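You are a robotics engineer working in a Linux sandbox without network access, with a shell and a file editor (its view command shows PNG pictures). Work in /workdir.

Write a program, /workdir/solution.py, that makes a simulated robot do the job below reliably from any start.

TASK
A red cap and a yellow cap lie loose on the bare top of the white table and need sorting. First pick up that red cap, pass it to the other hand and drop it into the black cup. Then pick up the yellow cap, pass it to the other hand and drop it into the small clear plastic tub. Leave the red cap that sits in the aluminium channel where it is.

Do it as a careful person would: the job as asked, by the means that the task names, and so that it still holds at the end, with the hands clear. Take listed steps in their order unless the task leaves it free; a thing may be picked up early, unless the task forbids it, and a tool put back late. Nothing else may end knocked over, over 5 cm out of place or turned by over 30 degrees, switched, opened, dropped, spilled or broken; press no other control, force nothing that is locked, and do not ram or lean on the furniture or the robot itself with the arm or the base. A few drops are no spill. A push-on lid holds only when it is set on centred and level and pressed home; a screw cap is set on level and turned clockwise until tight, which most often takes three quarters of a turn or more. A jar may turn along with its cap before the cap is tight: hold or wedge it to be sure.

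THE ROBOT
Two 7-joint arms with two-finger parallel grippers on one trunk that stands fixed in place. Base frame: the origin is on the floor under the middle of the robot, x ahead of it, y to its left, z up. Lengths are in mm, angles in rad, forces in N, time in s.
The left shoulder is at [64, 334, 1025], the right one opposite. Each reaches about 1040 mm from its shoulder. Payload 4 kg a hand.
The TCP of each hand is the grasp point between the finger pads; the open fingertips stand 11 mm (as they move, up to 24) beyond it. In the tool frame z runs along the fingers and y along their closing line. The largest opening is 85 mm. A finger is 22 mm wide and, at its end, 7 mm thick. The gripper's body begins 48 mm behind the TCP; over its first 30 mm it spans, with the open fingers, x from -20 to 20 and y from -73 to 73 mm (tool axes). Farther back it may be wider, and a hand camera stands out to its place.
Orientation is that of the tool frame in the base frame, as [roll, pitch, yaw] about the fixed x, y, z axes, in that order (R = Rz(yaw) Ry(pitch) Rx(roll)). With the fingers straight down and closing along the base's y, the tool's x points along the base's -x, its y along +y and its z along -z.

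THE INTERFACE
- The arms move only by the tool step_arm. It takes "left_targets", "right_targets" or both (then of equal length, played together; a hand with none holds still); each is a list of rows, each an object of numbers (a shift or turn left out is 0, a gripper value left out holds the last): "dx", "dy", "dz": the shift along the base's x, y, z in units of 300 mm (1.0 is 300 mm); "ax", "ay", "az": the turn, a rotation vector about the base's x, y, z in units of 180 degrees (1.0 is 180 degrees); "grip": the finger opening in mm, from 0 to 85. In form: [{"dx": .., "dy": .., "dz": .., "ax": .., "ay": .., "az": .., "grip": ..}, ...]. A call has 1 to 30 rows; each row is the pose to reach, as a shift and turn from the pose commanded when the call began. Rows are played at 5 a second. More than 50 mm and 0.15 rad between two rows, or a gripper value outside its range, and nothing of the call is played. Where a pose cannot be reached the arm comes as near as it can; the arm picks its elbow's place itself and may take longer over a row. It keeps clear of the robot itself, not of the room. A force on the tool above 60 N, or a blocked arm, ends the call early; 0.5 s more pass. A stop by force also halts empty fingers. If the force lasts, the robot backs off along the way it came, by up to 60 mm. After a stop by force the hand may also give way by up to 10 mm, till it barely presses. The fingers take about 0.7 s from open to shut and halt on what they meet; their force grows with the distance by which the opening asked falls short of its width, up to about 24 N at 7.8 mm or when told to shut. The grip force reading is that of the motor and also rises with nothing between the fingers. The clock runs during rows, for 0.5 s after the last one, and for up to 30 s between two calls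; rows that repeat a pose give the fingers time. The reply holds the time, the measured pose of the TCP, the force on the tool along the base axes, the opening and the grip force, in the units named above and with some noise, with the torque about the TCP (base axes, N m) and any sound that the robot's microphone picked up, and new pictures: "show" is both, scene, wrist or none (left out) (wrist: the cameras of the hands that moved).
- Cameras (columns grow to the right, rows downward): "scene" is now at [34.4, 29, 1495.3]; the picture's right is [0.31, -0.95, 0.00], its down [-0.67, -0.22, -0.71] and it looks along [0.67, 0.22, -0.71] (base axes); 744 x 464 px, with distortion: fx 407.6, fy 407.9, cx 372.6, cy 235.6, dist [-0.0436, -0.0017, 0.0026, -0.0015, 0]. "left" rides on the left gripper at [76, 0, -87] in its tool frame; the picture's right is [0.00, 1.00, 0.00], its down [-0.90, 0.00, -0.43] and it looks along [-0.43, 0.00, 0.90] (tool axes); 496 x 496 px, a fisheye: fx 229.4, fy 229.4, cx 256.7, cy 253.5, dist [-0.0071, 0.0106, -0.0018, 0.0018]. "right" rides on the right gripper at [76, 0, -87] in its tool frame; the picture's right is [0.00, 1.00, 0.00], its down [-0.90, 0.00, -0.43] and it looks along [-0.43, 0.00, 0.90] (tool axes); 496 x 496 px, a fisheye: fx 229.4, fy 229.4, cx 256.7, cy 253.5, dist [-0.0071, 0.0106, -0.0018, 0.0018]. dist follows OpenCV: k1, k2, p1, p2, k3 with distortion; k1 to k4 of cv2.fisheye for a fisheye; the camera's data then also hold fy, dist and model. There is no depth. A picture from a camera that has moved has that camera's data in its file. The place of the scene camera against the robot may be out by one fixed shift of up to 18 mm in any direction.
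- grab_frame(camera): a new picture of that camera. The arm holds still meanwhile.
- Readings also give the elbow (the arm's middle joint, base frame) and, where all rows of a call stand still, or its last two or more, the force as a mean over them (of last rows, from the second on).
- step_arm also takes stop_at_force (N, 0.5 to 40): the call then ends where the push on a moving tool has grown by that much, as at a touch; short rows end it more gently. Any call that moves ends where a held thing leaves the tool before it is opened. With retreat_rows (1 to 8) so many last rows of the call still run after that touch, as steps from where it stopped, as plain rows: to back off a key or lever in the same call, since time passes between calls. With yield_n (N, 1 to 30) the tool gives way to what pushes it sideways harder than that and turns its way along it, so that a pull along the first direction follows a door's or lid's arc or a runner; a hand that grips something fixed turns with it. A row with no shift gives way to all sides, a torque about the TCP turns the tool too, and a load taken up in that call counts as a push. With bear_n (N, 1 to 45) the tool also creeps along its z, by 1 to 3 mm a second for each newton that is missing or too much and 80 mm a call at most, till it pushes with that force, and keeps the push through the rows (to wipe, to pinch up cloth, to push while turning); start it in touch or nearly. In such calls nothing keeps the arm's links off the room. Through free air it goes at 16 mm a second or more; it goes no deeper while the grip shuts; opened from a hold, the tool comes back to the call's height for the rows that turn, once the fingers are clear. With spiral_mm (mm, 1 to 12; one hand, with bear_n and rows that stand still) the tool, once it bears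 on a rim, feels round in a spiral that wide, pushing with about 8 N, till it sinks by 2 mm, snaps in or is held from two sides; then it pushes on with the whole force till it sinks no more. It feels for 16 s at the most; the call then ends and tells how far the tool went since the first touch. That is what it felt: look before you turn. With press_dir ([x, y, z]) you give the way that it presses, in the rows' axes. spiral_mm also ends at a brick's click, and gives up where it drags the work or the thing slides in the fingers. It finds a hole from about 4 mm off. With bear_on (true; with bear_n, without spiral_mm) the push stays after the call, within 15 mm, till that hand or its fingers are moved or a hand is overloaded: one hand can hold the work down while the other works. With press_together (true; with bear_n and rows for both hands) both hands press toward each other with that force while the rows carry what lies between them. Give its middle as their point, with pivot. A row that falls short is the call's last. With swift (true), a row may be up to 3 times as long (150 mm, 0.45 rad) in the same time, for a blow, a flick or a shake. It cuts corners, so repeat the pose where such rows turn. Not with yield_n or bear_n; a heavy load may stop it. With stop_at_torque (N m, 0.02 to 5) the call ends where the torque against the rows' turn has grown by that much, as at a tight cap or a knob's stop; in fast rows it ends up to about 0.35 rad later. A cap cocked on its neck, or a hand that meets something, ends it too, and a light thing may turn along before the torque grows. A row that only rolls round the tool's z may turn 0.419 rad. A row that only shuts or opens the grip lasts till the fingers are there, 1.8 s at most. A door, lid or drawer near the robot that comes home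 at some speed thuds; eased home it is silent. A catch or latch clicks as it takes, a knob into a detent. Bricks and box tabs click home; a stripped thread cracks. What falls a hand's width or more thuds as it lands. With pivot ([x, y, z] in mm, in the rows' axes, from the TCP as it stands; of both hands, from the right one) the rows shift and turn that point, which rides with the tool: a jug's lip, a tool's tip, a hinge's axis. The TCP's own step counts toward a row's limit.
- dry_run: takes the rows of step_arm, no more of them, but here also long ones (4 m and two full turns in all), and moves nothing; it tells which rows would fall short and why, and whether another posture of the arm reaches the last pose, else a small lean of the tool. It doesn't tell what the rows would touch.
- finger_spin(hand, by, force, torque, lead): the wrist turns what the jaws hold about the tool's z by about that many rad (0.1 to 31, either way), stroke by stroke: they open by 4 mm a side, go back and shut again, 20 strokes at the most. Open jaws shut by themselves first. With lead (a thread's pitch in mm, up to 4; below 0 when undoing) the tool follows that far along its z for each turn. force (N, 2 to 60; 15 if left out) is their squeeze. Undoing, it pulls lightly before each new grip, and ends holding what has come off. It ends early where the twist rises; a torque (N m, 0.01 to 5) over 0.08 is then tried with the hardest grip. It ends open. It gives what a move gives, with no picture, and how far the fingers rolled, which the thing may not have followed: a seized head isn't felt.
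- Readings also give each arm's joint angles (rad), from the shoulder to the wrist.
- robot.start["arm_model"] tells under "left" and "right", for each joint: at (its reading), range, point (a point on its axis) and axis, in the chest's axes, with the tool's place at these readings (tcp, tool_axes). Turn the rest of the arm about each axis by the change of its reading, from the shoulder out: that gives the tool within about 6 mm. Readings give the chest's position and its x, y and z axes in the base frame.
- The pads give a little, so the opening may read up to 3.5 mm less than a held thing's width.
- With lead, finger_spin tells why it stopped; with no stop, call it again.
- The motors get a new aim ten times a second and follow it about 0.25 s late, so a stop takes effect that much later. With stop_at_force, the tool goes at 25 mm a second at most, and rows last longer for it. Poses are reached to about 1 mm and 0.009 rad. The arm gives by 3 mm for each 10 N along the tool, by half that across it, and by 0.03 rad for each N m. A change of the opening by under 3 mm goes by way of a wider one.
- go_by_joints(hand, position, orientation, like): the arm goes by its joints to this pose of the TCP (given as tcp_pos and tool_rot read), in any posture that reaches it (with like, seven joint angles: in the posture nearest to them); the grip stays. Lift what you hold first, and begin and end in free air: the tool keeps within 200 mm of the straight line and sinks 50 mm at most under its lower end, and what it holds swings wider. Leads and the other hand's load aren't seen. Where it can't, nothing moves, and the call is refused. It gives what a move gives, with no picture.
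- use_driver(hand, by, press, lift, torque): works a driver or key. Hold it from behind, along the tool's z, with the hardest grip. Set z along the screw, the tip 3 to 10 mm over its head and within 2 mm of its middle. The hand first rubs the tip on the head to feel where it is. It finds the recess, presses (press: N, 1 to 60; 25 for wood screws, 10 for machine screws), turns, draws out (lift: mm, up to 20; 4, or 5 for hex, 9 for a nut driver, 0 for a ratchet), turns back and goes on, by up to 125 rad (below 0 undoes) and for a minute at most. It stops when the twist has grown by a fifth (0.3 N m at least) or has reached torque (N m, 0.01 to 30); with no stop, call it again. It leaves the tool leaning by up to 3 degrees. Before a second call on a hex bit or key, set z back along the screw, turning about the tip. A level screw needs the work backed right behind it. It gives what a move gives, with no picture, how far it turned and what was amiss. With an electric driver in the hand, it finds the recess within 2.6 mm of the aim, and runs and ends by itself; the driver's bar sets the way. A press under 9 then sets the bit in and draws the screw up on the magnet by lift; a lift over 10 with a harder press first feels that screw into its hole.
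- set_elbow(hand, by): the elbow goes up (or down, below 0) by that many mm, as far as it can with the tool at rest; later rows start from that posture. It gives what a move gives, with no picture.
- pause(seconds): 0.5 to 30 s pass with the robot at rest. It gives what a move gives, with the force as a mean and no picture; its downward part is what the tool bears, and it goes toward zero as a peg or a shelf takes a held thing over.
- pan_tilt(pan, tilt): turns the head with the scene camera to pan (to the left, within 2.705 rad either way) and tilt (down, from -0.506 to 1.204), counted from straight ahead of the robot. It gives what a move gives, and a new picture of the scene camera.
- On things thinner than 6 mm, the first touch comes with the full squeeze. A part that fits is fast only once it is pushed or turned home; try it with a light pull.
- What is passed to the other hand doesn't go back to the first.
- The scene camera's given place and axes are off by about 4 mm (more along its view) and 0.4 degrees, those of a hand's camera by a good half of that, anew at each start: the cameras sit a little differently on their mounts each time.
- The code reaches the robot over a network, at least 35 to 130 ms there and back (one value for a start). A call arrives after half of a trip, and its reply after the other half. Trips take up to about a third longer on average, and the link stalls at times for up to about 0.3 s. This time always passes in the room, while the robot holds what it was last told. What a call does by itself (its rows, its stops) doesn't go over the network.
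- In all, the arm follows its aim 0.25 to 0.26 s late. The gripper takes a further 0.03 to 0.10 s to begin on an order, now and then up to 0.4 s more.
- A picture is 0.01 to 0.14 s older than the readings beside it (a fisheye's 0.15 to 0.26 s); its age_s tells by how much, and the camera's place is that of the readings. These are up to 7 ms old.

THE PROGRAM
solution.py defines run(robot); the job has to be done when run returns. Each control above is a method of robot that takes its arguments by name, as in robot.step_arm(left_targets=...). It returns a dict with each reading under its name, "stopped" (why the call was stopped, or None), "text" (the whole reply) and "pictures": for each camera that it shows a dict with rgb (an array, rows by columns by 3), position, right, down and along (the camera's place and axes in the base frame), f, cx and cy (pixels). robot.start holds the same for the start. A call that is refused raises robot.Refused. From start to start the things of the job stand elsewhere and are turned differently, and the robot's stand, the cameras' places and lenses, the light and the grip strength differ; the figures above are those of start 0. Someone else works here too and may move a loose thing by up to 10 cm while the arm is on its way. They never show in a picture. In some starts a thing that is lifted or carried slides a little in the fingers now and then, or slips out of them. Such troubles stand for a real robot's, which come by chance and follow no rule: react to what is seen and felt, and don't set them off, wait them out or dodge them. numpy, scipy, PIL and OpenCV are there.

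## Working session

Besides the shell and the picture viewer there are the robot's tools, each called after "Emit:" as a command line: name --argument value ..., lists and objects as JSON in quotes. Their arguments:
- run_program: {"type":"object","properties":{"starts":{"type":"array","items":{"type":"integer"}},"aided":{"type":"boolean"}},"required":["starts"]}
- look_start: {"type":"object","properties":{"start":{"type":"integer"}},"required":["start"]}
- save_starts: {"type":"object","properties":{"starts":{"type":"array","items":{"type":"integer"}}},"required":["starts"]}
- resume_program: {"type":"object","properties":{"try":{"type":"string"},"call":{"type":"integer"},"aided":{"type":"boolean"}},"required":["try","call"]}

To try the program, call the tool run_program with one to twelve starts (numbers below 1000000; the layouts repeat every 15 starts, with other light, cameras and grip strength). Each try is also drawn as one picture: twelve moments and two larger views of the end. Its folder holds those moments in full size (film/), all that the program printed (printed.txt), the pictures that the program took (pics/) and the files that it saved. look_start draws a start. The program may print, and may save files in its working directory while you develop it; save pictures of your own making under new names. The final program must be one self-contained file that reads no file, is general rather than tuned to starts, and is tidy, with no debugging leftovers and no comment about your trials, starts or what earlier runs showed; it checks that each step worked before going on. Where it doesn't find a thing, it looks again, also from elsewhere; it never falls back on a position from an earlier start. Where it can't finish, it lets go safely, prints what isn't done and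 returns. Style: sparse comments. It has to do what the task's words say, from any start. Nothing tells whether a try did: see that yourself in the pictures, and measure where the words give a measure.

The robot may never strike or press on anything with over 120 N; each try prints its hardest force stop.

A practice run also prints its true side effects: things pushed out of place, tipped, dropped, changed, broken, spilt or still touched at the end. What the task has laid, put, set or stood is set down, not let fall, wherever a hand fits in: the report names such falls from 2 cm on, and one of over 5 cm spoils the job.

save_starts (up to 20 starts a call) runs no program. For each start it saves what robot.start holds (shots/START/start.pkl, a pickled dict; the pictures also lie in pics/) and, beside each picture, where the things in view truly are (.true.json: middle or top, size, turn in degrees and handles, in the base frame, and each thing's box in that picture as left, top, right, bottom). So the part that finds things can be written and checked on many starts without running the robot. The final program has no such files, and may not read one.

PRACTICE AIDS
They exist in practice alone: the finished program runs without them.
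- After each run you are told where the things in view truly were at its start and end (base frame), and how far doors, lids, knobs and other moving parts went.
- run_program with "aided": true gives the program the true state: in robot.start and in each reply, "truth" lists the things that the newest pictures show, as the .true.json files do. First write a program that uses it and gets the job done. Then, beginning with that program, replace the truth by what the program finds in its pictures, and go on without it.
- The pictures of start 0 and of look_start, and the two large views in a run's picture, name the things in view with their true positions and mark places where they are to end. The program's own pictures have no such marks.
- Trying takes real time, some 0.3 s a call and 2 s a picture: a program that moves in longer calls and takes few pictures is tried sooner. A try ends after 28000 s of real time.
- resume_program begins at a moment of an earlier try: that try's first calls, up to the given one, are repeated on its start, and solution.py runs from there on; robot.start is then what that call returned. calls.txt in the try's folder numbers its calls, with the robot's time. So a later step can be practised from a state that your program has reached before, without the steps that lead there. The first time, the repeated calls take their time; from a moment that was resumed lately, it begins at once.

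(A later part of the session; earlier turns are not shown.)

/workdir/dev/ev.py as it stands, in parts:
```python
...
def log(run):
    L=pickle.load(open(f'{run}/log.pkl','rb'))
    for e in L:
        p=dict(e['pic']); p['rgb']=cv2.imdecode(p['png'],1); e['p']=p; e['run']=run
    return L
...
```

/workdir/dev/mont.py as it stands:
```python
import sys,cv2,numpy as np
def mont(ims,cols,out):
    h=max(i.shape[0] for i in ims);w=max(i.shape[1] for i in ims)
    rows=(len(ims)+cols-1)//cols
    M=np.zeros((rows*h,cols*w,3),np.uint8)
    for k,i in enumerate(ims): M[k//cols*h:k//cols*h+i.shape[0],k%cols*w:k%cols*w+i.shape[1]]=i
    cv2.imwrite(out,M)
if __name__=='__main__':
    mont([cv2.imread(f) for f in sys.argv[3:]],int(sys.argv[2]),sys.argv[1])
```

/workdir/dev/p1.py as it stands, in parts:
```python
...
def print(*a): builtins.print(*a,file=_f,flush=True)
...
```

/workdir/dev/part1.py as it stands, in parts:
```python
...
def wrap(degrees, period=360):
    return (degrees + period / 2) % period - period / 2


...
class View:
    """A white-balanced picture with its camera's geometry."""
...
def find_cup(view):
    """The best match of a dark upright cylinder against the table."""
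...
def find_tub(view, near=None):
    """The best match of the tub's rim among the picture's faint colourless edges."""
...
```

```bash
cd /workdir && cat dev/p1.py && cat dev/ev.py dev/show.py
```

```text
import numpy as np, cv2, pickle
from scipy.spatial.transform import Rotation as Rot
TABLE=850.
import builtins
_f=open('log.txt','w')
def print(*a): builtins.print(*a,file=_f,flush=True)
SH={'left':np.array([64,334,1025.]),'right':np.array([64,-334,1025.])}
SIDE={'left':1,'right':-1}
UP=np.array([0,0,1.])
def turn(axis,deg): return Rot.from_rotvec(np.asarray(axis,float)*np.radians(deg)).as_matrix()
def down(yaw): return turn(UP,yaw)@np.diag([1.,-1,-1])
def wrap(a,p=360): return (a+p/2)%p-p/2
def tip(w): return 24-57.15+np.sqrt(57.15**2-(w/2-6.2)**2)
def bearing(h,p): d=p-SH[h]; return np.degrees(np.arctan2(d[1],d[0]))
def aim(h,tips,yaw,axis=None,reach=715):
    if axis is None:
        b=np.radians(bearing(h,tips)); axis=np.array([np.sin(b),-np.cos(b),0])
    for lean in range(0,50,2):
        R=turn(axis,lean)@down(yaw)
        if np.linalg.norm(tips-333*R[:,2]-SH[h])<reach: return R,lean
    return R,lean
class B:
    def __init__(s,robot):
        s.r=robot; s.st=robot.start; s.truth={}; s.note(robot.start); s.log=[]; s.cmd={h:s.pose(h) for h in SH}
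    def note(s,rep):
        if 'left_tcp_pos' in rep: s.st=rep
        for t in (rep.get('truth',[]) or [])[::-1]: s.truth[t['name']]=t
        return rep
    def pose(s,h):
        return np.array(s.st[h+'_tcp_pos'],float),Rot.from_euler('xyz',s.st[h+'_tool_rot']).as_matrix()
    def fine(s,goals,tag='',**kw):
        rep=s.move(goals,tag=tag,**kw)
        for i in range(3):
            if rep['stopped']: break
            fix={}
            for h,(p,R,g) in goals.items():
                p1,R1=s.pose(h); e=np.linalg.norm(p1-p); a=np.degrees(Rot.from_matrix(R@R1.T).magnitude())
                print('   miss',h,np.round(p1-p,1),round(a,2))
                if e>1.3 or a>0.8: fix[h]=(s.cmd[h][0]+p-p1,R@R1.T@s.cmd[h][1],None)
            if not fix: break
            rep=s.move(fix,tag='fix',hold=1)
        return rep
    def move(s,goals,step=40,hold=2,tag='',**kw):
        d={};n=1
        for h,(p,R,g) in goals.items():
            p0,R0=s.cmd[h]
            dp=np.zeros(3) if p is None else np.array(p)-p0
            w=np.zeros(3) if R is None else Rot.from_matrix(R@R0.T).as_rotvec()
            d[h]=(dp,w,g); n=max(n,int(np.ceil(np.linalg.norm(dp)/step)),int(np.ceil(np.linalg.norm(w)/0.125)))
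        n=min(n,30-hold)
        a={}
        for h,(dp,w,g) in d.items():
            rows=[]
            for i in list(range(1,n+1))+[n]*hold:
                r=dict(zip(('dx','dy','dz','ax','ay','az'),map(float,np.r_[dp/300,w/np.pi]*i/n)))
                if g is not None: r['grip']=float(g)
                rows.append(r)
            a[h+'_targets']=rows
        rep=s.note(s.r.step_arm(**a,**kw))
        for h,(p,R,g) in goals.items():
            p1,R1=s.pose(h)
            if rep['stopped']: s.cmd[h]=s.pose(h)
            else: s.cmd[h]=(s.cmd[h][0] if p is None else np.array(p,float),s.cmd[h][1] if R is None else R)
            p,R=s.cmd[h]
            if 'left the tool' in (rep['stopped'] or ''): print(rep['text']); s.pic('scene','slip'); raise RuntimeError('slip')
            if np.linalg.norm(p1-p)>15: print(rep['text']); raise RuntimeError('short')
            print(tag,h[0],rep[h+'_tcp_pos'],'err',np.round(p1-p,1).tolist(),0 if R is None else round(np.degrees(Rot.from_matrix(R@R1.T).magnitude()),1),'F',rep[h+'_contact_force'],'w',rep[h+'_gripper_width'],np.round(rep[h+'_joint angles'],1).tolist(),'el',np.round(rep[h+'_elbow']).tolist(),(rep['stopped'] or '')[:110])
        return rep
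    def pic(s,c,tag=''):
        rep=s.note(s.r.grab_frame(camera=c))
        p=dict(rep['pictures'][c]); p['png']=cv2.imencode('.png',p.pop('rgb'))[1]
        s.log.append(dict(cam=c,tag=tag,pic=p,st={k:v for k,v in s.st.items() if k not in('pictures','text')},truth=dict(s.truth)))
        return rep
    def save(s): pickle.dump(s.log,open('log.pkl','wb'))
def park(h): return np.array([420,470*SIDE[h],1160.])
def run(robot):
    b=B(robot)
    try: job(b,robot)
    except RuntimeError as e: builtins.print(e)
    finally: b.save()
def job(b,robot):
    b.move({h:(park(h),None,None) for h in SH},hold=0)
    for h in SH:
        rep=b.note(robot.go_by_joints(hand=h,position=park(h).tolist(),orientation=[np.pi,0,0],like=[-0.4,0.3,0,1.3,0,1.55,0.4]))
        print(rep['text'][:100],rep[h+'_joint angles'],rep[h+'_tcp_pos'],rep['stopped']); b.cmd[h]=(park(h),down(0))
    b.move({h:(None,down(0),None) for h in SH},tag='park')
    b.note(robot.pan_tilt(pan=0.0,tilt=0.8)); b.pic('scene','survey')
    for y in (-200,50):
        t=np.array([620,y,1050.]); R,_=aim('right',t,bearing('right',t),reach=640)
        b.move({'right':(t-11*R[:,2],R,85)},tag='survey'); b.pic('right','survey')
    b.move({'right':(park('right'),down(0),None)})
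    for name,box in (('red plastic cap','sorting cup'),('yellow plastic cap','spare parts box')):
        b.pic('scene','before')
        t=b.truth[name]; c=np.array(t['centre']); c[2]=t['foot_top_z'][0]
        yaw=bearing('left',c)
        R,_=aim('left',c+100*UP,yaw); b.move({'left':(c-(120+11)*R[:,2],R,85)},tag='hover'); b.pic('left','hover '+name)
        t=b.truth[name]; c=np.array(t['centre']); c[2]=t['foot_top_z'][0]
        best=None
        for k in range(2):
            y=yaw+wrap(t['yaw']+90+90*k-yaw,180); span=(30,24)[k]
            ax=down(y)[:,1]; R,lean=aim('left',c+20*UP,y,ax,722)
            cost=lean*2+10*k+(60*abs(ax[0]) if c[0]<530 else 0)
            if best is None or cost<best[0]: best=(cost,R,lean,span,y)
        _,R,lean,span,y=best; print('grasp',name,lean,span,y)
        w=span+14; low=11*np.sin(np.radians(lean))
        b.move({'left':(c+(75+low)*UP-tip(w)*R[:,2],R,w)},tag='pre0'); b.pic('left','pre0 '+name)
        b.fine({'left':(c+(16+low)*UP-tip(w)*R[:,2],R,w)},tag='pre'); b.pic('left','pre '+name)
        c=np.array(b.truth[name]['centre']); c[2]=b.truth[name]['foot_top_z'][0]
        b.fine({'left':(c+(16+low)*UP-tip(w)*R[:,2],R,w)},tag='pre')
        b.move({'left':(b.cmd['left'][0]-22*UP,None,w)},step=2,hold=0,stop_at_force=4,tag='touch')
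        p,_=b.pose('left'); print('touch height',p[2]+tip(w)*R[2,2]-low)
        b.move({'left':(p+(tip(span)-tip(w)+0.2)*UP,None,w)},tag='back'); b.pic('left','at '+name)
        b.move({'left':(None,None,0)},tag='close')
        p,_=b.cmd['left']
        b.move({'left':(p+25*UP,None,None)},step=12,tag='lift'); b.pic('left','held '+name)
        R2,_=aim('left',c+110*UP,y)
        b.move({'left':(c+110*UP-23*R2[:,2],R2,None)},hold=0,tag='lift2')
        H=np.array([640,80,1060.]); a=np.radians(10)
        z=np.array([0,-np.cos(a),np.sin(a)]); x=np.array([0,np.sin(a),np.cos(a)]); C=np.c_[x,np.cross(z,x),z]
        RG=C@down(y).T@R
        xt=np.array([1.,0,0]); RT=np.c_[xt,np.cross(-z,xt),-z]
        other=54-span
        b.fine({'left':(H-(tip(span)-low)*RG[:,2],RG,None),'right':(H+z*(70+tip(other)),RT,other+24)},tag='meet')
        b.pic('left','meet '+name);b.pic('right','meet '+name)
        b.fine({'right':(H+z*(15+tip(other)),RT,None)},tag='near'); b.pic('right','near '+name)
        b.move({'right':(b.cmd['right'][0]-23*z,None,None)},step=4,stop_at_force=6,tag='in'); b.pic('right','in '+name)
        b.move({'right':(None,None,0)},tag='take')
        b.move({'left':(None,None,span+20)},hold=3,tag='let')
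        b.move({'left':(b.cmd['left'][0]-60*z,None,None)},step=20,tag='off'); b.pic('right','taken '+name)
        if b.st['right_gripper_width']<10: raise RuntimeError('lost')
        t=b.truth[box]; g=np.array(t['centre']); g[2]=t['foot_top_z'][1]
        yw=bearing('right',g)
        if box!='sorting cup': yw+=wrap(t['yaw']+90-yw,180)
        R,lean=aim('right',g+90*UP,yw)
        b.move({'left':(park('left'),down(0),85),'right':(g+70*UP-23*R[:,2]-45*R[:,0],R,None)},tag='over'); b.pic('right','over '+box)
        t=b.truth[box]; g=np.array(t['centre']); g[2]=t['foot_top_z'][1]
        R,lean=aim('right',g+20*UP,yw,reach=722); print('drop lean',lean)
        b.fine({'right':(g-(25+23)*R[:,2],R,None)},tag='rim'); b.pic('right','rim '+box)
        b.move({'right':(b.cmd['right'][0]+((12 if box=='sorting cup' else 30)+25)*R[:,2],None,None)},step=5,stop_at_force=4,tag='inside'); b.pic('right','inside '+box)
        b.move({'right':(None,None,other+4)},hold=3,tag='drop'); b.move({'right':(None,None,other-12)},hold=1,tag='reclose')
        b.move({'right':(g-(25+23)*R[:,2],R,None)},step=15,tag='out'); b.pic('right','out '+box)
        R,lean=aim('right',g+90*UP,yw)
        b.move({'right':(g+90*UP-23*R[:,2],R,85)},tag='check'); b.pic('right','check '+box)
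        b.move({'right':(park('right'),down(0),None)},tag='park')
    b.pic('scene','end')
import sys,pickle,glob,time;sys.path.append('/workdir/dev')
from part1 import *
import part1
def log(run):
    L=pickle.load(open(f'{run}/log.pkl','rb'))
    for e in L:
        p=dict(e['pic']); p['rgb']=cv2.imdecode(p['png'],1); e['p']=p; e['run']=run
    return L
def entries(pat='runs/00[567]_*'):
    for r in sorted(glob.glob(pat)):
        yield from log(r)
import sys,re;sys.path.append('/workdir/dev')
from view import *
from mont import mont
pat=sys.argv[1];ims=[]
for r in sys.argv[3:]:
  for e in log(r):
    if re.search(pat,e['cam']+' '+e['tag']):
        i=e['v'].rgb[...,::-1].copy(); cv2.putText(i,r[5:]+' '+e['cam'][0]+' '+e['tag'],(3,14),0,0.45,(0,255,255),1); ims.append(i)
mont(ims,int(sys.argv[2]),'/tmp/a.png');print(len(ims))
```

```bash
cd /workdir && cat dev/view.py dev/mont.py; cat runs/007_start8/log.txt | head -120; python3 - <<'E'
import sys;sys.path.append('dev')
from ev import *
L=log('runs/007_start8')
for k,v in L[0]['truth'].items(): print(k,v)
print(L[0]['st'].keys())
print({k:v for k,v in L[0]['p'].items() if k not in('png','rgb')})
E
```

```text
import numpy as np, cv2, json
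class View:
    def __init__(s,p):
        s.rgb=p['rgb']; s.pos=np.array(p['position'],float)
        s.axes=np.array([p['right'],p['down'],p['along']],float)
        s.K=np.array([[p['f'],0,p['cx']],[0,p.get('fy',p['f']),p['cy']],[0,0,1.]]); s.dist=np.array(p['dist'],float); s.fish=p['model']=='fisheye'
    def project(s,P):
        P=np.asarray(P,float); c=(P-s.pos)@s.axes.T; d=s.dist
        x,y,z=c[...,0],c[...,1],c[...,2]
        if s.fish:
            r=np.hypot(x,y)+1e-9; t=np.arctan2(r,z); t2=t*t
            k=t*(1+t2*(d[0]+t2*(d[1]+t2*(d[2]+t2*d[3]))))/r; u,v=x*k,y*k
        else:
            x,y=x/z,y/z; r2=x*x+y*y; k=1+r2*(d[0]+r2*(d[1]+r2*d[4]))
            u=x*k+2*d[2]*x*y+d[3]*(r2+2*x*x); v=y*k+d[2]*(r2+2*y*y)+2*d[3]*x*y
        return np.stack([u*s.K[0,0]+s.K[0,2],v*s.K[1,1]+s.K[1,2]],-1)
    def rays(s,px):
        px=np.asarray(px,float).reshape(-1,1,2)
        n=(cv2.fisheye.undistortPoints(px,s.K,s.dist) if s.fish else cv2.undistortPoints(px,s.K,s.dist)).reshape(-1,2)
        r=np.c_[n,np.ones(len(n))]@s.axes
        return r/np.linalg.norm(r,axis=1)[:,None]
    def plane(s,px,z):
        r=s.rays(px); return s.pos+r*((z-s.pos[2])/r[:,2])[:,None]
    def ortho(s,x0,x1,y0,y1,z,res):
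        X,Y=np.meshgrid(np.arange(x1,x0,-res),np.arange(y1,y0,-res),indexing='ij')
        uv=s.project(np.stack([X,Y,X*0+z],-1)).astype(np.float32)
        return cv2.remap(s.rgb,uv[...,0],uv[...,1],cv2.INTER_CUBIC)
def load(f):
    p=json.load(open(f+'.json')); p['rgb']=cv2.imread(f+'.png')[...,::-1].copy(); return View(p)
def tri(vs,pxs):
    A=np.zeros((3,3));b=np.zeros(3)
    for v,p in zip(vs,pxs):
        r=v.rays(p)[0];M=np.eye(3)-np.outer(r,r);A+=M;b+=M@v.pos
    return np.linalg.solve(A,b)
import pickle,glob
def log(run):
    L=pickle.load(open(f'{run}/log.pkl','rb'))
    for e in L:
        p=dict(e['pic']); p['rgb']=cv2.imdecode(p['png'],1); e['p']=p; e['v']=View(p)
    return L
import sys,cv2,numpy as np
def mont(ims,cols,out):
    h=max(i.shape[0] for i in ims);w=max(i.shape[1] for i in ims)
    rows=(len(ims)+cols-1)//cols
    M=np.zeros((rows*h,cols*w,3),np.uint8)
    for k,i in enumerate(ims): M[k//cols*h:k//cols*h+i.shape[0],k%cols*w:k%cols*w+i.shape[1]]=i
    cv2.imwrite(out,M)
if __name__=='__main__':
    mont([cv2.imread(f) for f in sys.argv[3:]],int(sys.argv[2]),sys.argv[1])
 l [420.9, 469.1, 1158.9] err [0.9, -0.9, -1.1] 0.0 F [0.0, -0.5, 0.0] w 85.3 [-1.2, 0.5, -1.4, 1.3, 0.5, 1.8, 3.1] el [114.0, 498.0, 1407.0] 
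 r [421.9, -470.5, 1162.0] err [1.9, -0.5, 2.0] 0.0 F [-0.2, 0.6, 0.7] w 85.0 [-1.2, 0.6, -1.7, 1.3, 0.7, 1.9, 2.8] el [139.0, -562.0, 1366.0] 
clock: 16.5
left_tcp_pos: [420.2, 469.9, 1159.8]
left_tool_rot: [3.142, 0.005, -0.003]
left_contact_ [-0.398, 0.18, -0.033, 1.293, 0.007, 1.672, 0.37] [420.2, 469.9, 1159.8] None
clock: 24.4
left_tcp_pos: [420.0, 469.9, 1159.9]
left_tool_rot: [3.142, 0.005, -0.003]
left_contact_ [-0.391, 0.175, -0.021, 1.3, 0.002, 1.665, 0.368] [420.0, -469.8, 1160.0] None
park l [420.0, 469.9, 1159.9] err [0.0, -0.1, -0.1] 0.3 F [-0.1, -0.6, -0.2] w 85.3 [-0.4, 0.2, -0.0, 1.3, 0.0, 1.7, 0.4] el [126.0, 365.0, 1437.0] 
park r [420.0, -469.8, 1159.8] err [0.0, 0.2, -0.2] 0.1 F [0.3, -0.2, -0.4] w 85.0 [-0.4, 0.2, -0.0, 1.3, 0.0, 1.7, 0.4] el [124.0, -365.0, 1439.0] 
survey r [618.9, -199.5, 1061.4] err [0.4, 0.9, 0.5] 0.3 F [-0.2, -0.1, -0.8] w 85.0 [0.1, 0.6, -0.2, 1.1, 0.1, 1.4, -0.1] el [277.0, -308.0, 1386.0] 
survey r [618.6, 48.2, 1060.0] err [2.3, 0.7, -0.0] 0.4 F [-0.9, 0.1, 1.0] w 85.0 [0.5, 0.6, -0.3, 1.1, 0.2, 1.1, -0.1] el [279.0, -230.0, 1370.0] 
 r [417.5, -471.5, 1160.4] err [-2.5, -1.5, 0.4] 0.1 F [0.7, -0.2, -1.1] w 85.0 [-0.3, 0.2, 0.1, 1.3, -0.0, 1.7, 0.4] el [123.0, -354.0, 1439.0] 
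hover l [683.5, 80.7, 982.1] err [-2.0, -1.7, 1.4] 0.0 F [1.0, 0.2, 0.6] w 85.3 [0.3, 0.9, -0.2, 0.6, 0.2, 1.5, -0.0] el [382.0, 228.0, 1277.0] 
grasp red plastic cap 0 30 -85.0
pre0 l [694.1, 78.8, 947.5] err [0.1, -0.2, 0.7] 0.3 F [0.5, -0.5, 0.0] w 44.4 [0.3, 1.1, -0.3, 0.4, 0.3, 1.7, 1.0] el [419.0, 218.0, 1221.0] 
pre l [693.4, 78.2, 885.9] err [-0.6, -0.8, -1.9] 0.3 F [0.1, 0.4, 1.0] w 44.4 [0.3, 1.1, -0.3, 0.6, 0.3, 1.5, 1.0] el [418.0, 225.0, 1223.0] 
   miss left [-0.6 -0.8 -1.9] 0.28
fix l [694.6, 79.5, 888.6] err [0.0, -0.3, -1.0] 0.1 F [0.7, -0.4, 0.4] w 44.4 [0.3, 1.1, -0.3, 0.6, 0.3, 1.5, 1.0] el [416.0, 227.0, 1224.0] 
   miss left [0.6 0.5 0.8] 0.15
pre l [693.4, 78.3, 887.4] err [-0.6, -0.7, -0.4] 0.2 F [-0.5, -0.1, 0.2] w 44.4 [0.3, 1.1, -0.3, 0.6, 0.3, 1.5, 1.0] el [419.0, 227.0, 1221.0] 
   miss left [-0.6 -0.7 -0.4] 0.24
touch l [694.3, 78.9, 872.1] err [0.0, 0.0, 0.0] 0.0 F [-0.6, -0.1, 1.1] w 44.4 [0.3, 1.1, -0.3, 0.6, 0.3, 1.4, 1.0] el [420.0, 228.0, 1218.0] stopped in row 11 (left hand): the force on the tool changed by as much as was asked; the commanded pose now l
touch height 850.3274864012944
back l [694.0, 79.0, 873.1] err [-0.3, 0.1, -0.7] 0.1 F [0.2, 0.3, -0.4] w 44.4 [0.3, 1.1, -0.3, 0.6, 0.3, 1.4, 1.0] el [420.0, 228.0, 1218.0] 
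close l [693.9, 78.8, 873.6] err [-0.4, -0.1, -0.2] 0.1 F [0.7, -0.8, 1.4] w 30.1 [0.3, 1.1, -0.3, 0.6, 0.3, 1.4, 1.0] el [420.0, 228.0, 1218.0] 
lift l [694.5, 78.5, 898.8] err [0.2, -0.4, -0.0] 0.1 F [-0.2, 0.7, -0.5] w 30.1 [0.3, 1.1, -0.3, 0.6, 0.3, 1.5, 1.0] el [415.0, 226.0, 1223.0] 
lift2 l [693.8, 81.3, 984.6] err [1.3, 1.7, 1.7] 0.2 F [-0.2, 0.1, -0.7] w 30.1 [0.3, 1.0, -0.3, 0.5, 0.3, 1.6, 1.0] el [399.0, 235.0, 1259.0] 
meet l [640.1, 102.0, 1055.3] err [0.1, -1.0, -0.7] 0.2 F [0.1, 0.3, -0.1] w 30.1 [-0.6, 1.4, -1.2, 1.3, -0.6, 1.1, 2.0] el [389.0, 579.0, 1083.0] 
meet r [640.1, -14.6, 1077.2] err [0.1, -2.3, 0.9] 0.2 F [0.4, -0.1, -0.5] w 48.4 [-0.2, 0.9, -0.4, 1.3, -1.2, 1.3, 0.5] el [381.0, -390.0, 1292.0] 
   miss left [ 0.1 -1.  -0.7] 0.19
   miss right [ 0.1 -2.3  0.9] 0.16
fix r [638.8, -11.4, 1077.3] err [-1.1, -1.4, 2.0] 0.4 F [-0.4, 1.0, 0.7] w 48.4 [-0.2, 0.9, -0.4, 1.3, -1.2, 1.3, 0.5] el [379.0, -384.0, 1296.0] 
   miss left [ 0.1 -1.  -0.7] 0.23
   miss right [-1.2  0.9  1. ] 0.23
fix r [640.1, -12.3, 1075.1] err [-1.0, -1.5, 0.8] 0.2 F [0.7, 0.2, 1.0] w 48.4 [-0.2, 0.9, -0.4, 1.3, -1.2, 1.3, 0.5] el [378.0, -385.0, 1289.0] 
   miss left [ 0.2 -0.9 -0.8] 0.21
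   miss right [ 0.1 -0.  -1.2] 0.5
near r [640.1, 40.5, 1066.9] err [0.1, -1.4, 0.2] 0.2 F [1.0, -0.4, 0.5] w 48.4 [-0.1, 0.9, -0.4, 1.3, -1.3, 1.2, 0.5] el [389.0, -361.0, 1284.0] 
   miss right [ 0.1 -1.4  0.2] 0.17
fix r [638.4, 41.6, 1067.1] err [-1.5, -1.7, 0.6] 0.3 F [0.4, 0.8, 0.8] w 48.4 [-0.1, 0.9, -0.4, 1.3, -1.3, 1.2, 0.5] el [390.0, -361.0, 1284.0] 
   miss right [-1.6 -0.3  0.4] 0.17
fix r [639.4, 41.4, 1065.7] err [-2.1, -2.1, -0.5] 0.1 F [-0.5, -0.5, -0.4] w 48.4 [-0.1, 0.9, -0.4, 1.3, -1.3, 1.2, 0.5] el [391.0, -361.0, 1286.0] 
   miss right [-0.6 -0.5 -1. ] 0.29
in r [639.5, 64.7, 1061.9] err [-2.0, -1.5, -0.3] 0.1 F [-0.4, 1.0, -0.5] w 48.4 [-0.0, 0.9, -0.4, 1.3, -1.3, 1.1, 0.5] el [395.0, -350.0, 1280.0] 
take r [639.5, 64.5, 1061.9] err [-2.0, -1.7, -0.3] 0.1 F [-0.3, -0.1, -0.2] w 24.0 [-0.0, 0.9, -0.4, 1.3, -1.3, 1.1, 0.5] el [395.0, -350.0, 1280.0] 
let l [640.1, 101.7, 1055.4] err [0.1, -1.3, -0.6] 0.2 F [-0.4, 0.3, -0.8] w 50.1 [-0.6, 1.4, -1.2, 1.3, -0.6, 1.1, 2.0] el [389.0, 579.0, 1083.0] 
off l [638.3, 161.0, 1044.9] err [-1.7, -1.1, -0.6] 0.2 F [0.5, -0.1, 0.3] w 50.1 [-0.7, 1.5, -1.2, 1.2, -0.6, 1.2, 2.0] el [370.0, 607.0, 1082.0] 
over l [418.9, 470.8, 1161.2] err [-1.1, 0.8, 1.2] 0.3 F [0.1, -0.6, -0.1] w 84.8 [-0.9, 0.2, -0.7, 1.3, 0.1, 1.7, 0.2] el [116.0, 408.0, 1435.0] 
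over r [688.3, -212.4, 1001.9] err [-0.8, -1.2, 1.4] 0.2 F [0.3, 0.2, 0.0] w 24.0 [0.3, 0.7, 0.3, 0.9, -0.2, 1.4, 0.1] el [335.0, -253.0, 1332.0] 
drop lean 2
rim r [733.7, -203.9, 962.7] err [-0.7, -1.6, 0.7] 0.0 F [-0.6, 0.7, 0.2] w 24.0 [0.2, 1.0, 0.3, 0.4, -0.2, 1.6, 0.1] el [416.0, -252.0, 1239.0] 
   miss right [-0.7 -1.6  0.7] 0.03
fix r [733.8, -202.8, 961.8] err [-1.2, -2.1, 0.6] 0.1 F [0.6, -0.6, 0.2] w 24.0 [0.2, 1.0, 0.3, 0.4, -0.2, 1.6, 0.1] el [415.0, -249.0, 1238.0] 
   miss right [-0.6 -0.5 -0.2] 0.03
inside r [733.9, -201.8, 924.6] err [-2.4, -1.3, 0.3] 0.1 F [-0.1, 0.2, -0.8] w 24.0 [0.2, 1.0, 0.2, 0.6, -0.2, 1.5, 0.1] el [411.0, -246.0, 1240.0] 
drop r [733.9, -201.7, 924.8] err [-2.4, -1.2, 0.5] 0.1 F [-0.5, -0.4, -0.5] w 27.5 [0.2, 1.0, 0.2, 0.6, -0.2, 1.5, 0.1] el [412.0, -248.0, 1243.0] 
reclose r [733.9, -201.7, 924.8] err [-2.4, -1.2, 0.5] 0.1 F [0.4, 0.0, 0.0] w 11.7 [0.2, 1.0, 0.2, 0.6, -0.2, 1.5, 0.1] el [412.0, -248.0, 1243.0] 
out r [732.4, -202.8, 963.4] err [-2.0, -0.5, 1.4] 0.0 F [0.6, -0.3, 0.0] w 11.7 [0.2, 1.0, 0.2, 0.4, -0.2, 1.6, 0.1] el [413.0, -251.0, 1239.0] 
check r [730.0, -204.9, 1027.1] err [-2.9, -2.3, 0.3] 0.2 F [0.8, -0.6, -1.2] w 85.2 [0.2, 0.9, 0.2, 0.6, -0.2, 1.6, 0.1] el [378.0, -257.0, 1291.0] 
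park r [416.6, -473.5, 1159.3] err [-3.4, -3.5, -0.7] 0.1 F [0.3, -0.5, -0.7] w 85.2 [-0.1, 0.2, 0.4, 1.3, -0.1, 1.7, 0.5] el [134.0, -342.0, 1437.0] 
hover l [524.5, -15.8, 980.0] err [3.5, 1.2, -1.0] 0.3 F [0.4, 0.8, -0.2] w 84.8 [0.3, 0.8, -0.8, 1.0, 0.5, 1.5, -0.3] el [349.0, 244.0, 1318.0] 
grasp yellow plastic cap 0 30 -43.99999999999999
pre0 l [524.4, -14.7, 947.6] err [3.4, 2.3, 0.8] 0.3 F [0.1, -0.1, -0.3] w 44.0 [0.3, 0.8, -0.8, 1.1, 0.6, 1.4, -0.2] el [359.0, 248.0, 1306.0] 
pre l [522.0, -16.3, 889.2] err [1.0, 0.7, 1.4] 0.3 F [-0.5, -0.1, -0.2] w 44.0 [0.3, 0.9, -0.8, 1.2, 0.6, 1.3, -0.3] el [374.0, 246.0, 1289.0] 
   miss left [1.  0.7 1.4] 0.26
fix l [520.2, -17.4, 886.7] err [0.2, 0.3, 0.4] 0.3 F [-0.6, 0.3, -0.3] w 44.0 [0.3, 0.9, -0.8, 1.2, 0.6, 1.2, -0.3] el [375.0, 244.0, 1292.0] 
   miss left [-0.8 -0.4 -1.1] 0.37
fix l [520.2, -16.3, 887.4] err [-0.6, 1.0, -0.0] 0.3 F [0.1, 0.6, -0.2] w 44.0 [0.3, 0.9, -0.8, 1.2, 0.6, 1.3, -0.3] el [377.0, 247.0, 1291.0] 
   miss left [-0.8  0.7 -0.4] 0.45
pre l [520.2, -16.5, 887.8] err [-0.8, 0.5, 0.0] 0.2 F [0.8, 0.4, 0.4] w 44.0 [0.3, 0.9, -0.8, 1.2, 0.6, 1.3, -0.3] el [375.0, 248.0, 1292.0] 
   miss left [-0.8  0.5  0. ] 0.23
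touch l [520.3, -17.7, 875.1] err [0.0, 0.0, 0.0] 0.0 F [0.1, 0.6, 0.7] w 44.0 [0.3, 0.9, -0.8, 1.2, 0.6, 1.2, -0.3] el [379.0, 243.0, 1286.0] stopped in row 9 (left hand): the force on the tool changed by as much as was asked; the commanded pose now li
touch height 853.3274864012944
back l [520.2, -17.1, 876.3] err [-0.1, 0.6, -0.5] 0.2 F [0.5, 0.7, 0.7] w 44.0 [0.3, 0.9, -0.8, 1.2, 0.6, 1.2, -0.3] el [378.0, 246.0, 1287.0] 
close l [521.0, -17.1, 876.6] err [0.7, 0.6, -0.2] 0.2 F [-0.1, -0.6, -0.1] w 30.5 [0.3, 0.9, -0.8, 1.2, 0.6, 1.2, -0.3] el [378.0, 246.0, 1287.0] 
lift l [522.0, -17.0, 901.2] err [1.7, 0.7, -0.6] 0.2 F [0.4, 0.6, -0.2] w 30.5 [0.3, 0.9, -0.8, 1.2, 0.6, 1.3, -0.3] el [371.0, 244.0, 1294.0] 
lift2 l [519.9, -16.3, 983.5] err [-1.1, 0.7, 0.5] 0.3 F [-0.3, 1.1, 0.2] w 30.1 [0.3, 0.8, -0.8, 1.1, 0.5, 1.5, -0.2] el [347.0, 246.0, 1322.0] 
meet l [641.6, 104.4, 1055.5] err [1.6, 1.4, -0.5] 0.3 F [0.5, 0.0, 0.4] w 30.1 [-0.6, 1.9, -2.0, 1.3, 0.4, 1.0, 1.4] el [386.0, 570.0, 912.0] 
meet r [637.8, -14.6, 1074.1] err [-2.2, -2.3, -2.2] 0.3 F [0.1, -0.6, 0.4] w 48.3 [-0.0, 0.9, -0.0, 1.3, -1.4, 1.4, 0.6] el [379.0, -336.0, 1301.0] 
   miss left [ 1.6  1.4 -0.5] 0.31
   miss right [-2.2 -2.3 -2.2] 0.35
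fix l [639.5, 102.4, 1055.4] err [1.1, 0.9, -1.0] 0.2 F [0.2, 0.6, 0.1] w 30.1 [-0.6, 1.9, -2.0, 1.3, 0.4, 1.0, 1.4] el [387.0, 573.0, 913.0] 
fix r [639.8, -13.4, 1077.0] err [-2.4, -3.4, -1.4] 0.3 F [0.2, -0.1, -1.0] w 48.3 [0.0, 0.9, -0.0, 1.3, -1.4, 1.4, 0.6] el [379.0, -335.0, 1302.0] 
   miss left [-0.5 -0.6 -0.6] 0.25
   miss right [-0.2 -1.1  0.7] 0.27
fix r [639.7, -12.2, 1076.7] err [-2.7, -3.4, -1.0] 0.3 F [-0.6, 0.3, -0.4] w 48.3 [0.0, 0.8, -0.0, 1.3, -1.4, 1.4, 0.6] el [373.0, -334.0, 1303.0] 
   miss left [-0.5 -0.7 -0.6] 0.23
   miss right [-0.3  0.1  0.4] 0.61
near r [637.3, 38.5, 1066.1] err [-2.7, -3.4, -0.6] 0.3 F [0.1, -0.3, 0.2] w 48.3 [0.1, 0.9, -0.0, 1.3, -1.5, 1.4, 0.6] el [380.0, -306.0, 1297.0] 
   miss right [-2.7 -3.4 -0.6] 0.35
fix r [640.2, 41.7, 1066.5] err [-2.5, -3.6, -0.8] 0.3 F [-0.7, -0.3, 0.5] w 48.3 [0.1, 0.9, -0.0, 1.3, -1.5, 1.4, 0.6] el [380.0, -305.0, 1295.0] 
   miss right [ 0.2 -0.2 -0.2] 0.29
in r [639.6, 64.5, 1062.1] err [-3.1, -3.4, -1.2] 0.3 F [0.8, 0.1, 0.1] w 48.3 [0.1, 0.9, -0.1, 1.3, -1.5, 1.3, 0.6] el [385.0, -295.0, 1292.0] 
take r [639.4, 64.7, 1063.5] err [-3.3, -3.2, 0.2] 0.3 F [0.2, 0.0, 2.4] w 23.8 [0.1, 0.9, -0.1, 1.3, -1.5, 1.3, 0.6] el [385.0, -296.0, 1288.0] 
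let l [639.4, 102.5, 1055.6] err [1.0, 1.0, -0.8] 0.5 F [0.6, 1.3, 0.1] w 50.6 [-0.6, 1.9, -2.0, 1.3, 0.4, 1.0, 1.4] el [385.0, 572.0, 911.0] 
off l [636.8, 161.5, 1044.8] err [-1.6, 0.9, -1.2] 0.5 F [-0.4, -0.6, -1.1] w 50.6 [-0.7, 1.9, -2.0, 1.3, 0.3, 1.1, 1.4] el [363.0, 595.0, 905.0] 
over l [421.6, 470.3, 1160.3] err [1.6, 0.3, 0.3] 0.2 F [0.8, 0.6, -0.8] w 85.0 [-1.2, 0.4, -1.4, 1.3, 0.4, 1.8, -0.1] el [114.0, 497.0, 1413.0] 
over r [532.8, 109.8, 999.5] err [-3.0, -4.3, 0.5] 0.3 F [0.5, -0.5, 0.2] w 23.8 [1.0, 0.8, 0.5, 0.9, -0.4, 1.4, -0.5] el [234.0, -86.0, 1321.0] 
drop lean 2
rim r [579.3, 112.7, 959.2] err [-2.4, -2.2, 0.2] 0.2 F [-1.3, 0.1, -0.1] w 23.8 [0.8, 1.0, 0.5, 0.5, -0.4, 1.6, -0.6] el [312.0, -74.0, 1241.0] 
   miss right [-2.4 -2.2  0.2] 0.23
fix r [581.8, 114.1, 958.9] err [-2.4, -3.0, 0.2] 0.5 F [0.4, -0.2, 0.9] w 23.8 [0.8, 1.0, 0.5, 0.5, -0.4, 1.6, -0.6] el [317.0, -72.0, 1234.0] 
   miss right [ 0.1 -0.8 -0.1] 0.23
inside r [581.6, 114.8, 903.0] err [-4.0, -3.6, -0.8] 0.5 F [0.1, 0.2, -0.4] w 23.8 [0.8, 1.0, 0.5, 0.6, -0.4, 1.5, -0.6] el [312.0, -63.0, 1232.0] 
drop r [581.7, 114.9, 903.1] err [-3.9, -3.5, -0.7] 0.2 F [0.5, 0.3, 0.4] w 27.8 [0.8, 1.1, 0.5, 0.6, -0.4, 1.5, -0.6] el [309.0, -60.0, 1228.0] 
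reclose r [581.7, 114.9, 903.2] err [-3.9, -3.5, -0.6] 0.2 F [0.2, 1.2, 0.3] w 11.7 [0.8, 1.1, 0.5, 0.6, -0.4, 1.5, -0.6] el [309.0, -60.0, 1228.0] 
out r [578.2, 111.6, 959.0] err [-3.5, -3.3, 0.0] 0.1 F [0.3, 0.3, 0.2] w 11.7 [0.8, 1.0, 0.5, 0.5, -0.4, 1.6, -0.6] el [312.0, -75.0, 1241.0] 
check r [574.5, 111.1, 1022.2] err [-6.1, -2.8, -1.6] 0.2 F [-0.2, -0.9, -0.9] w 85.2 [0.8, 0.9, 0.5, 0.6, -0.4, 1.6, -0.6] el [279.0, -89.0, 1291.0] 
park r [414.9, -475.1, 1156.6] err [-5.1, -5.1, -3.4] 0.3 F [0.7, -0.3, -0.4] w 85.1 [0.2, 0.2, 0.8, 1.3, -0.1, 1.7, 0.6] el [148.0, -317.0, 1438.0] 
spare parts box {'name': 'spare parts box', 'centre': [583.0, 116.0, 880.0], 'size': [162.0, 90.0, 61.0], 'yaw': 90.0, 'tilt': 0, 'foot_top_z': [850.0, 911.0]}
yellow plastic cap {'name': 'yellow plastic cap', 'centre': [521.0, -17.0, 855.0], 'size': [30.0, 24.0, 10.0], 'yaw': -134.0, 'tilt': 0, 'foot_top_z': [850.0, 859.0]}
sorting cup {'name': 'sorting cup', 'centre': [736.0, -202.0, 882.0], 'size': [70.0, 68.0, 64.0], 'yaw': -133.0, 'tilt': 0, 'foot_top_z': [850.0, 914.0]}
red plastic cap {'name': 'red plastic cap', 'centre': [694.0, 79.0, 855.0], 'size': [30.0, 24.0, 10.0], 'yaw': -175.0, 'tilt': 0, 'foot_top_z': [850.0, 859.0]}
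sensor cable {'name': 'sensor cable', 'centre': [670.0, -643.0, 838.0], 'corners': [[812.0, -848.0, 639.0], [528.0, -480.0, 1070.0], [528.0, -480.0, 1070.0], [810.0, -856.0, 640.0]], 'top_z': 1083.0}
dict_keys(['stopped', 'clock', 'left_tcp_pos', 'left_tool_rot', 'left_contact_force', 'left_moment', 'left_gripper_width', 'left_grasp_force', 'left_joint angles', 'left_elbow', 'right_tcp_pos', 'right_tool_rot', 'right_contact_force', 'right_moment', 'right_gripper_width', 'right_grasp_force', 'right_joint angles', 'right_elbow', 'chest position', 'chest axes', 'head pan, tilt', 'truth'])
{'position': array([3.8100e+01, 2.0000e-01, 1.4939e+03]), 'right': array([ 0.0012, -1.    ,  0.    ]), 'down': array([-0.7167, -0.0009, -0.6974]), 'along': array([ 0.6974,  0.0009, -0.7167]), 'f': 340.0, 'cx': 372.6, 'cy': 235.6, 'fy': 340.2, 'dist': array([-0.0436, -0.0017,  0.0026, -0.0015,  0.    ]), 'model': 'radial', 'age_s': 0.042}
```

```bash
cd /workdir && cat > dev/ev_cont.py <<'E'
import sys;sys.path.append('/workdir/dev')
from ev import *
from multiprocessing import Pool
def one(r):
    out=[]
    for e in log(r):
        if (e['cam']=='scene' and e['tag'] in('survey','before','end')) or (e['cam']=='right' and e['tag'].split()[0] in('survey','over','rim','check','out')):
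            v=View(e['p'])
            if 'spare' not in e['tag'] and 'sorting cup' in e['truth']:
                t=time.time();c=find_cup(v);t=time.time()-t
                tr=np.array(e['truth']['sorting cup']['centre'][:2])
                out.append(('cup',r[5:],e['cam'],e['tag'],np.round(c.xy-tr,1),round(c.score,2),round(t,2)))
            if 'cup' not in e['tag'] and 'spare parts box' in e['truth']:
                T=e['truth']['spare parts box'];tr=np.array(T['centre'][:2])
                t=time.time();c=find_tub(v,None if e['cam']=='scene' else tr+[20,-15]);t=time.time()-t
                out.append(('tub',r[5:],e['cam'],e['tag'],np.round(c.xy-tr,1),round(c.score,2),round(wrap(c.yaw-T['yaw'],180)),round(t,2)))
    return out
if __name__=='__main__':
    R=sum(Pool(4).map(one,sorted(glob.glob('runs/00[567]_*'))),[])
    for o in sorted(R,key=lambda o:(o[0],o[2],o[3])): print(*o)
E
nproc; time python3 dev/ev_cont.py > /tmp/cont.txt; grep ^cup /tmp/cont.txt
```

```text
2
cup 005_start1 right check sorting cup [3.  1.5] 1.0 0.41
cup 006_start0 right check sorting cup [-2.5 -1.5] 1.0 1.16
cup 006_start2 right check sorting cup [-0.5  2. ] 1.0 0.51
cup 006_start3 right check sorting cup [ 0.  -0.5] 0.98 0.37
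cup 006_start4 right check sorting cup [ 1.5 -1.5] 1.0 0.58
cup 006_start5 right check sorting cup [1.  0.5] 1.0 0.35
cup 006_start6 right check sorting cup [-2.   0.5] 1.0 0.9
cup 007_start10 right check sorting cup [-2.5  1. ] 1.0 0.16
cup 007_start11 right check sorting cup [-1. -1.] 1.0 0.21
cup 007_start12 right check sorting cup [2.5 3. ] 1.0 0.43
cup 007_start13 right check sorting cup [-5.5  0. ] 0.99 0.62
cup 007_start14 right check sorting cup [0. 2.] 1.0 0.81
cup 007_start8 right check sorting cup [-4. -3.] 1.0 0.19
cup 007_start9 right check sorting cup [2. 1.] 1.0 0.2
cup 005_start1 right out sorting cup [3. 2.] 0.79 0.38
cup 006_start0 right out sorting cup [-5. -3.] 0.74 0.57
cup 006_start2 right out sorting cup [-6.5  1.5] 0.7 0.56
cup 006_start3 right out sorting cup [ 7.5 -1.5] 0.63 0.53
cup 006_start4 right out sorting cup [ 1.5 -1.5] 0.74 0.72
cup 006_start5 right out sorting cup [-1.5 -1. ] 0.84 1.39
cup 006_start6 right out sorting cup [-7.5  1. ] 0.7 0.47
cup 007_start10 right out sorting cup [-9.5  3. ] 0.75 0.15
cup 007_start11 right out sorting cup [3.  4.5] 0.78 0.41
cup 007_start12 right out sorting cup [3. 2.] 0.81 0.43
cup 007_start13 right out sorting cup [5.5 2. ] 0.63 0.32
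cup 007_start14 right out sorting cup [3.5 3. ] 0.82 0.3
cup 007_start8 right out sorting cup [-11.5  -3.5] 0.74 0.16
cup 007_start9 right out sorting cup [2. 1.] 0.83 0.2
cup 005_start1 right over sorting cup [1.5 1.5] 0.86 0.89
cup 006_start0 right over sorting cup [1.5 0.5] 1.0 0.2
cup 006_start2 right over sorting cup [1. 3.] 1.0 0.32
cup 006_start3 right over sorting cup [ 2.  -0.5] 1.0 0.61
cup 006_start4 right over sorting cup [ 1.  -1.5] 0.99 0.37
cup 006_start5 right over sorting cup [ 1.5 -0.5] 1.0 0.53
cup 006_start6 right over sorting cup [0.  2.5] 1.0 0.34
cup 007_start10 right over sorting cup [-0.5  2.5] 1.0 0.32
cup 007_start11 right over sorting cup [4.  2.5] 1.0 1.17
cup 007_start12 right over sorting cup [1. 3.] 1.0 1.4
cup 007_start13 right over sorting cup [-3.   0.5] 1.0 0.8
cup 007_start14 right over sorting cup [3.5 2.5] 0.99 1.29
cup 007_start8 right over sorting cup [-1.  -1.5] 1.0 0.16
cup 007_start9 right over sorting cup [0.  0.5] 1.0 0.61
cup 005_start1 right rim sorting cup [2.  1.5] 0.77 0.57
cup 006_start0 right rim sorting cup [ -97.5 -153.5] 0.61 0.4
cup 006_start2 right rim sorting cup [-133.5 -163. ] 0.64 0.57
cup 006_start3 right rim sorting cup [-6.5 -1.5] 0.59 0.53
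cup 006_start4 right rim sorting cup [ 1.5 -2. ] 0.79 0.4
cup 006_start5 right rim sorting cup [-2.5 -2. ] 0.64 0.42
cup 006_start6 right rim sorting cup [-9. -1.] 0.61 0.36
cup 007_start10 right rim sorting cup [-9.   1.5] 0.68 0.24
cup 007_start11 right rim sorting cup [5.5 1.5] 0.72 0.59
cup 007_start12 right rim sorting cup [2. 2.] 0.65 0.52
cup 007_start13 right rim sorting cup [-143.5 -137.5] 0.58 0.44
cup 007_start14 right rim sorting cup [5. 2.] 0.75 0.73
cup 007_start8 right rim sorting cup [-116.  -142.5] 0.57 0.14
cup 007_start9 right rim sorting cup [1.5 0.5] 0.66 0.27
cup 005_start1 right survey [-5.5  4.5] 0.59 1.35
cup 005_start1 right survey [-296.5  118. ] 0.67 1.11
cup 006_start0 right survey [4.5 2.5] 0.96 0.46
cup 006_start0 right survey [ 2. -3.] 0.96 1.7
cup 006_start2 right survey [-2.5  3.5] 1.0 0.47
cup 006_start2 right survey [-0.5  7.5] 0.97 1.53
cup 006_start3 right survey [-0.5  2. ] 0.76 0.95
cup 006_start3 right survey [1. 7.] 0.99 0.43
cup 006_start4 right survey [-1. -2.] 0.88 0.29
cup 006_start4 right survey [0.5 3. ] 0.99 1.3
cup 006_start5 right survey [0. 1.] 0.84 0.26
cup 006_start5 right survey [-0.5  1. ] 0.99 1.41
cup 006_start6 right survey [ 2.5 -1.5] 0.83 0.26
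cup 006_start6 right survey [0. 1.] 0.99 1.54
cup 006_start7 right survey [3.5 1.5] 0.87 0.27
cup 006_start7 right survey [ 2.5 -2. ] 1.0 0.61
cup 007_start10 right survey [-1.  1.] 0.8 0.29
cup 007_start10 right survey [-3.5  1.5] 0.99 2.49
cup 007_start11 right survey [5.  0.5] 0.76 0.14
cup 007_start11 right survey [ 4.  -3.5] 0.95 2.18
cup 007_start12 right survey [-3.  4.] 0.87 0.58
cup 007_start12 right survey [-2.5  8. ] 0.98 0.56
cup 007_start13 right survey [ 2. -4.] 1.0 0.45
cup 007_start13 right survey [ 0.5 -3.5] 0.99 0.4
cup 007_start14 right survey [4.5 1. ] 0.89 0.31
cup 007_start14 right survey [3.5 1.5] 0.98 0.67
cup 007_start8 right survey [-0.5 -2. ] 1.0 0.28
cup 007_start8 right survey [ 0.5 -1.5] 0.96 0.63
cup 007_start9 right survey [-3.   0.5] 0.77 0.27
cup 007_start9 right survey [-2.   4.5] 0.98 0.98
cup 005_start1 scene before [12.5 -1. ] 1.0 0.2
cup 005_start1 scene before [12.5 -0.5] 1.0 0.22
cup 006_start0 scene before [9. 4.] 1.0 0.09
cup 006_start0 scene before [9.  4.5] 1.0 0.23
cup 006_start2 scene before [14.  7.] 1.0 0.25
cup 006_start2 scene before [13.5  7.5] 1.0 0.23
cup 006_start3 scene before [ 13.  -13.5] 1.0 0.27
cup 006_start3 scene before [ 13.5 -14. ] 1.0 0.23
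cup 006_start4 scene before [15.5 -4. ] 1.0 0.23
cup 006_start4 scene before [15.5 -4. ] 1.0 0.22
cup 006_start5 scene before [-7.5 10. ] 1.0 0.2
cup 006_start5 scene before [-7. 10.] 1.0 0.27
cup 006_start6 scene before [ 28.5 -14. ] 1.0 0.17
cup 006_start6 scene before [ 29. -14.] 1.0 0.22
cup 006_start7 scene before [  7.  -21.5] 1.0 0.24
cup 007_start10 scene before [11.  -2.5] 1.0 0.42
cup 007_start10 scene before [11.5 -2. ] 1.0 0.11
cup 007_start11 scene before [ 27.5 -17.5] 1.0 0.21
cup 007_start11 scene before [ 27.  -17.5] 1.0 0.23
cup 007_start12 scene before [13.  -4.5] 1.0 0.25
cup 007_start12 scene before [13.  -4.5] 1.0 0.42
cup 007_start13 scene before [ 6.5 11.5] 1.0 0.25
cup 007_start13 scene before [ 6.5 12. ] 1.0 0.34
cup 007_start14 scene before [ 6. -2.] 1.0 0.31
cup 007_start14 scene before [ 5. -1.] 1.0 0.22
cup 007_start8 scene before [13. -1.] 1.0 0.08
cup 007_start8 scene before [13. -1.] 1.0 0.09
cup 007_start9 scene before [43.  -0.5] 1.0 0.25
cup 007_start9 scene before [43.5  0. ] 1.0 0.1
cup 005_start1 scene end [12.5 -0.5] 1.0 0.21
cup 006_start0 scene end [9.5 4.5] 1.0 0.27
cup 006_start2 scene end [14.  7.] 1.0 0.2
cup 006_start3 scene end [ 13.  -13.5] 1.0 0.23
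cup 006_start4 scene end [15.5 -4. ] 1.0 0.23
cup 006_start5 scene end [-7. 10.] 1.0 0.25
cup 006_start6 scene end [ 29. -14.] 1.0 0.4
cup 007_start10 scene end [11.5 -2.5] 1.0 0.23
cup 007_start11 scene end [ 27.  -17.5] 1.0 0.29
cup 007_start12 scene end [13.  -4.5] 1.0 0.22
cup 007_start13 scene end [ 6.5 12. ] 1.0 0.26
cup 007_start14 scene end [ 5. -1.] 1.0 0.21
cup 007_start8 scene end [13. -1.] 1.0 0.23
cup 007_start9 scene end [43.5  0. ] 1.0 0.1
cup 005_start1 scene survey [12.5 -1.5] 1.0 0.88
cup 006_start0 scene survey [9.5 4. ] 1.0 1.05
cup 006_start2 scene survey [14.  7.] 1.0 0.94
cup 006_start3 scene survey [ 13.  -13.5] 1.0 0.97
cup 006_start4 scene survey [15.5 -4. ] 1.0 0.22
cup 006_start5 scene survey [-8. 10.] 1.0 0.22
cup 006_start6 scene survey [ 28.5 -14. ] 1.0 0.19
cup 006_start7 scene survey [  6.5 -21.5] 1.0 0.24
cup 007_start10 scene survey [10.5 -2. ] 1.0 0.23
cup 007_start11 scene survey [ 27.5 -17.5] 1.0 0.09
cup 007_start12 scene survey [13. -5.] 1.0 0.26
cup 007_start13 scene survey [ 6.  11.5] 1.0 0.25
cup 007_start14 scene survey [ 5.5 -2. ] 1.0 0.21
cup 007_start8 scene survey [13. -1.] 1.0 0.23
cup 007_start9 scene survey [43.  0.] 1.0 0.08
real	0m41.583s
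user	0m59.104s
sys	0m19.806s
```

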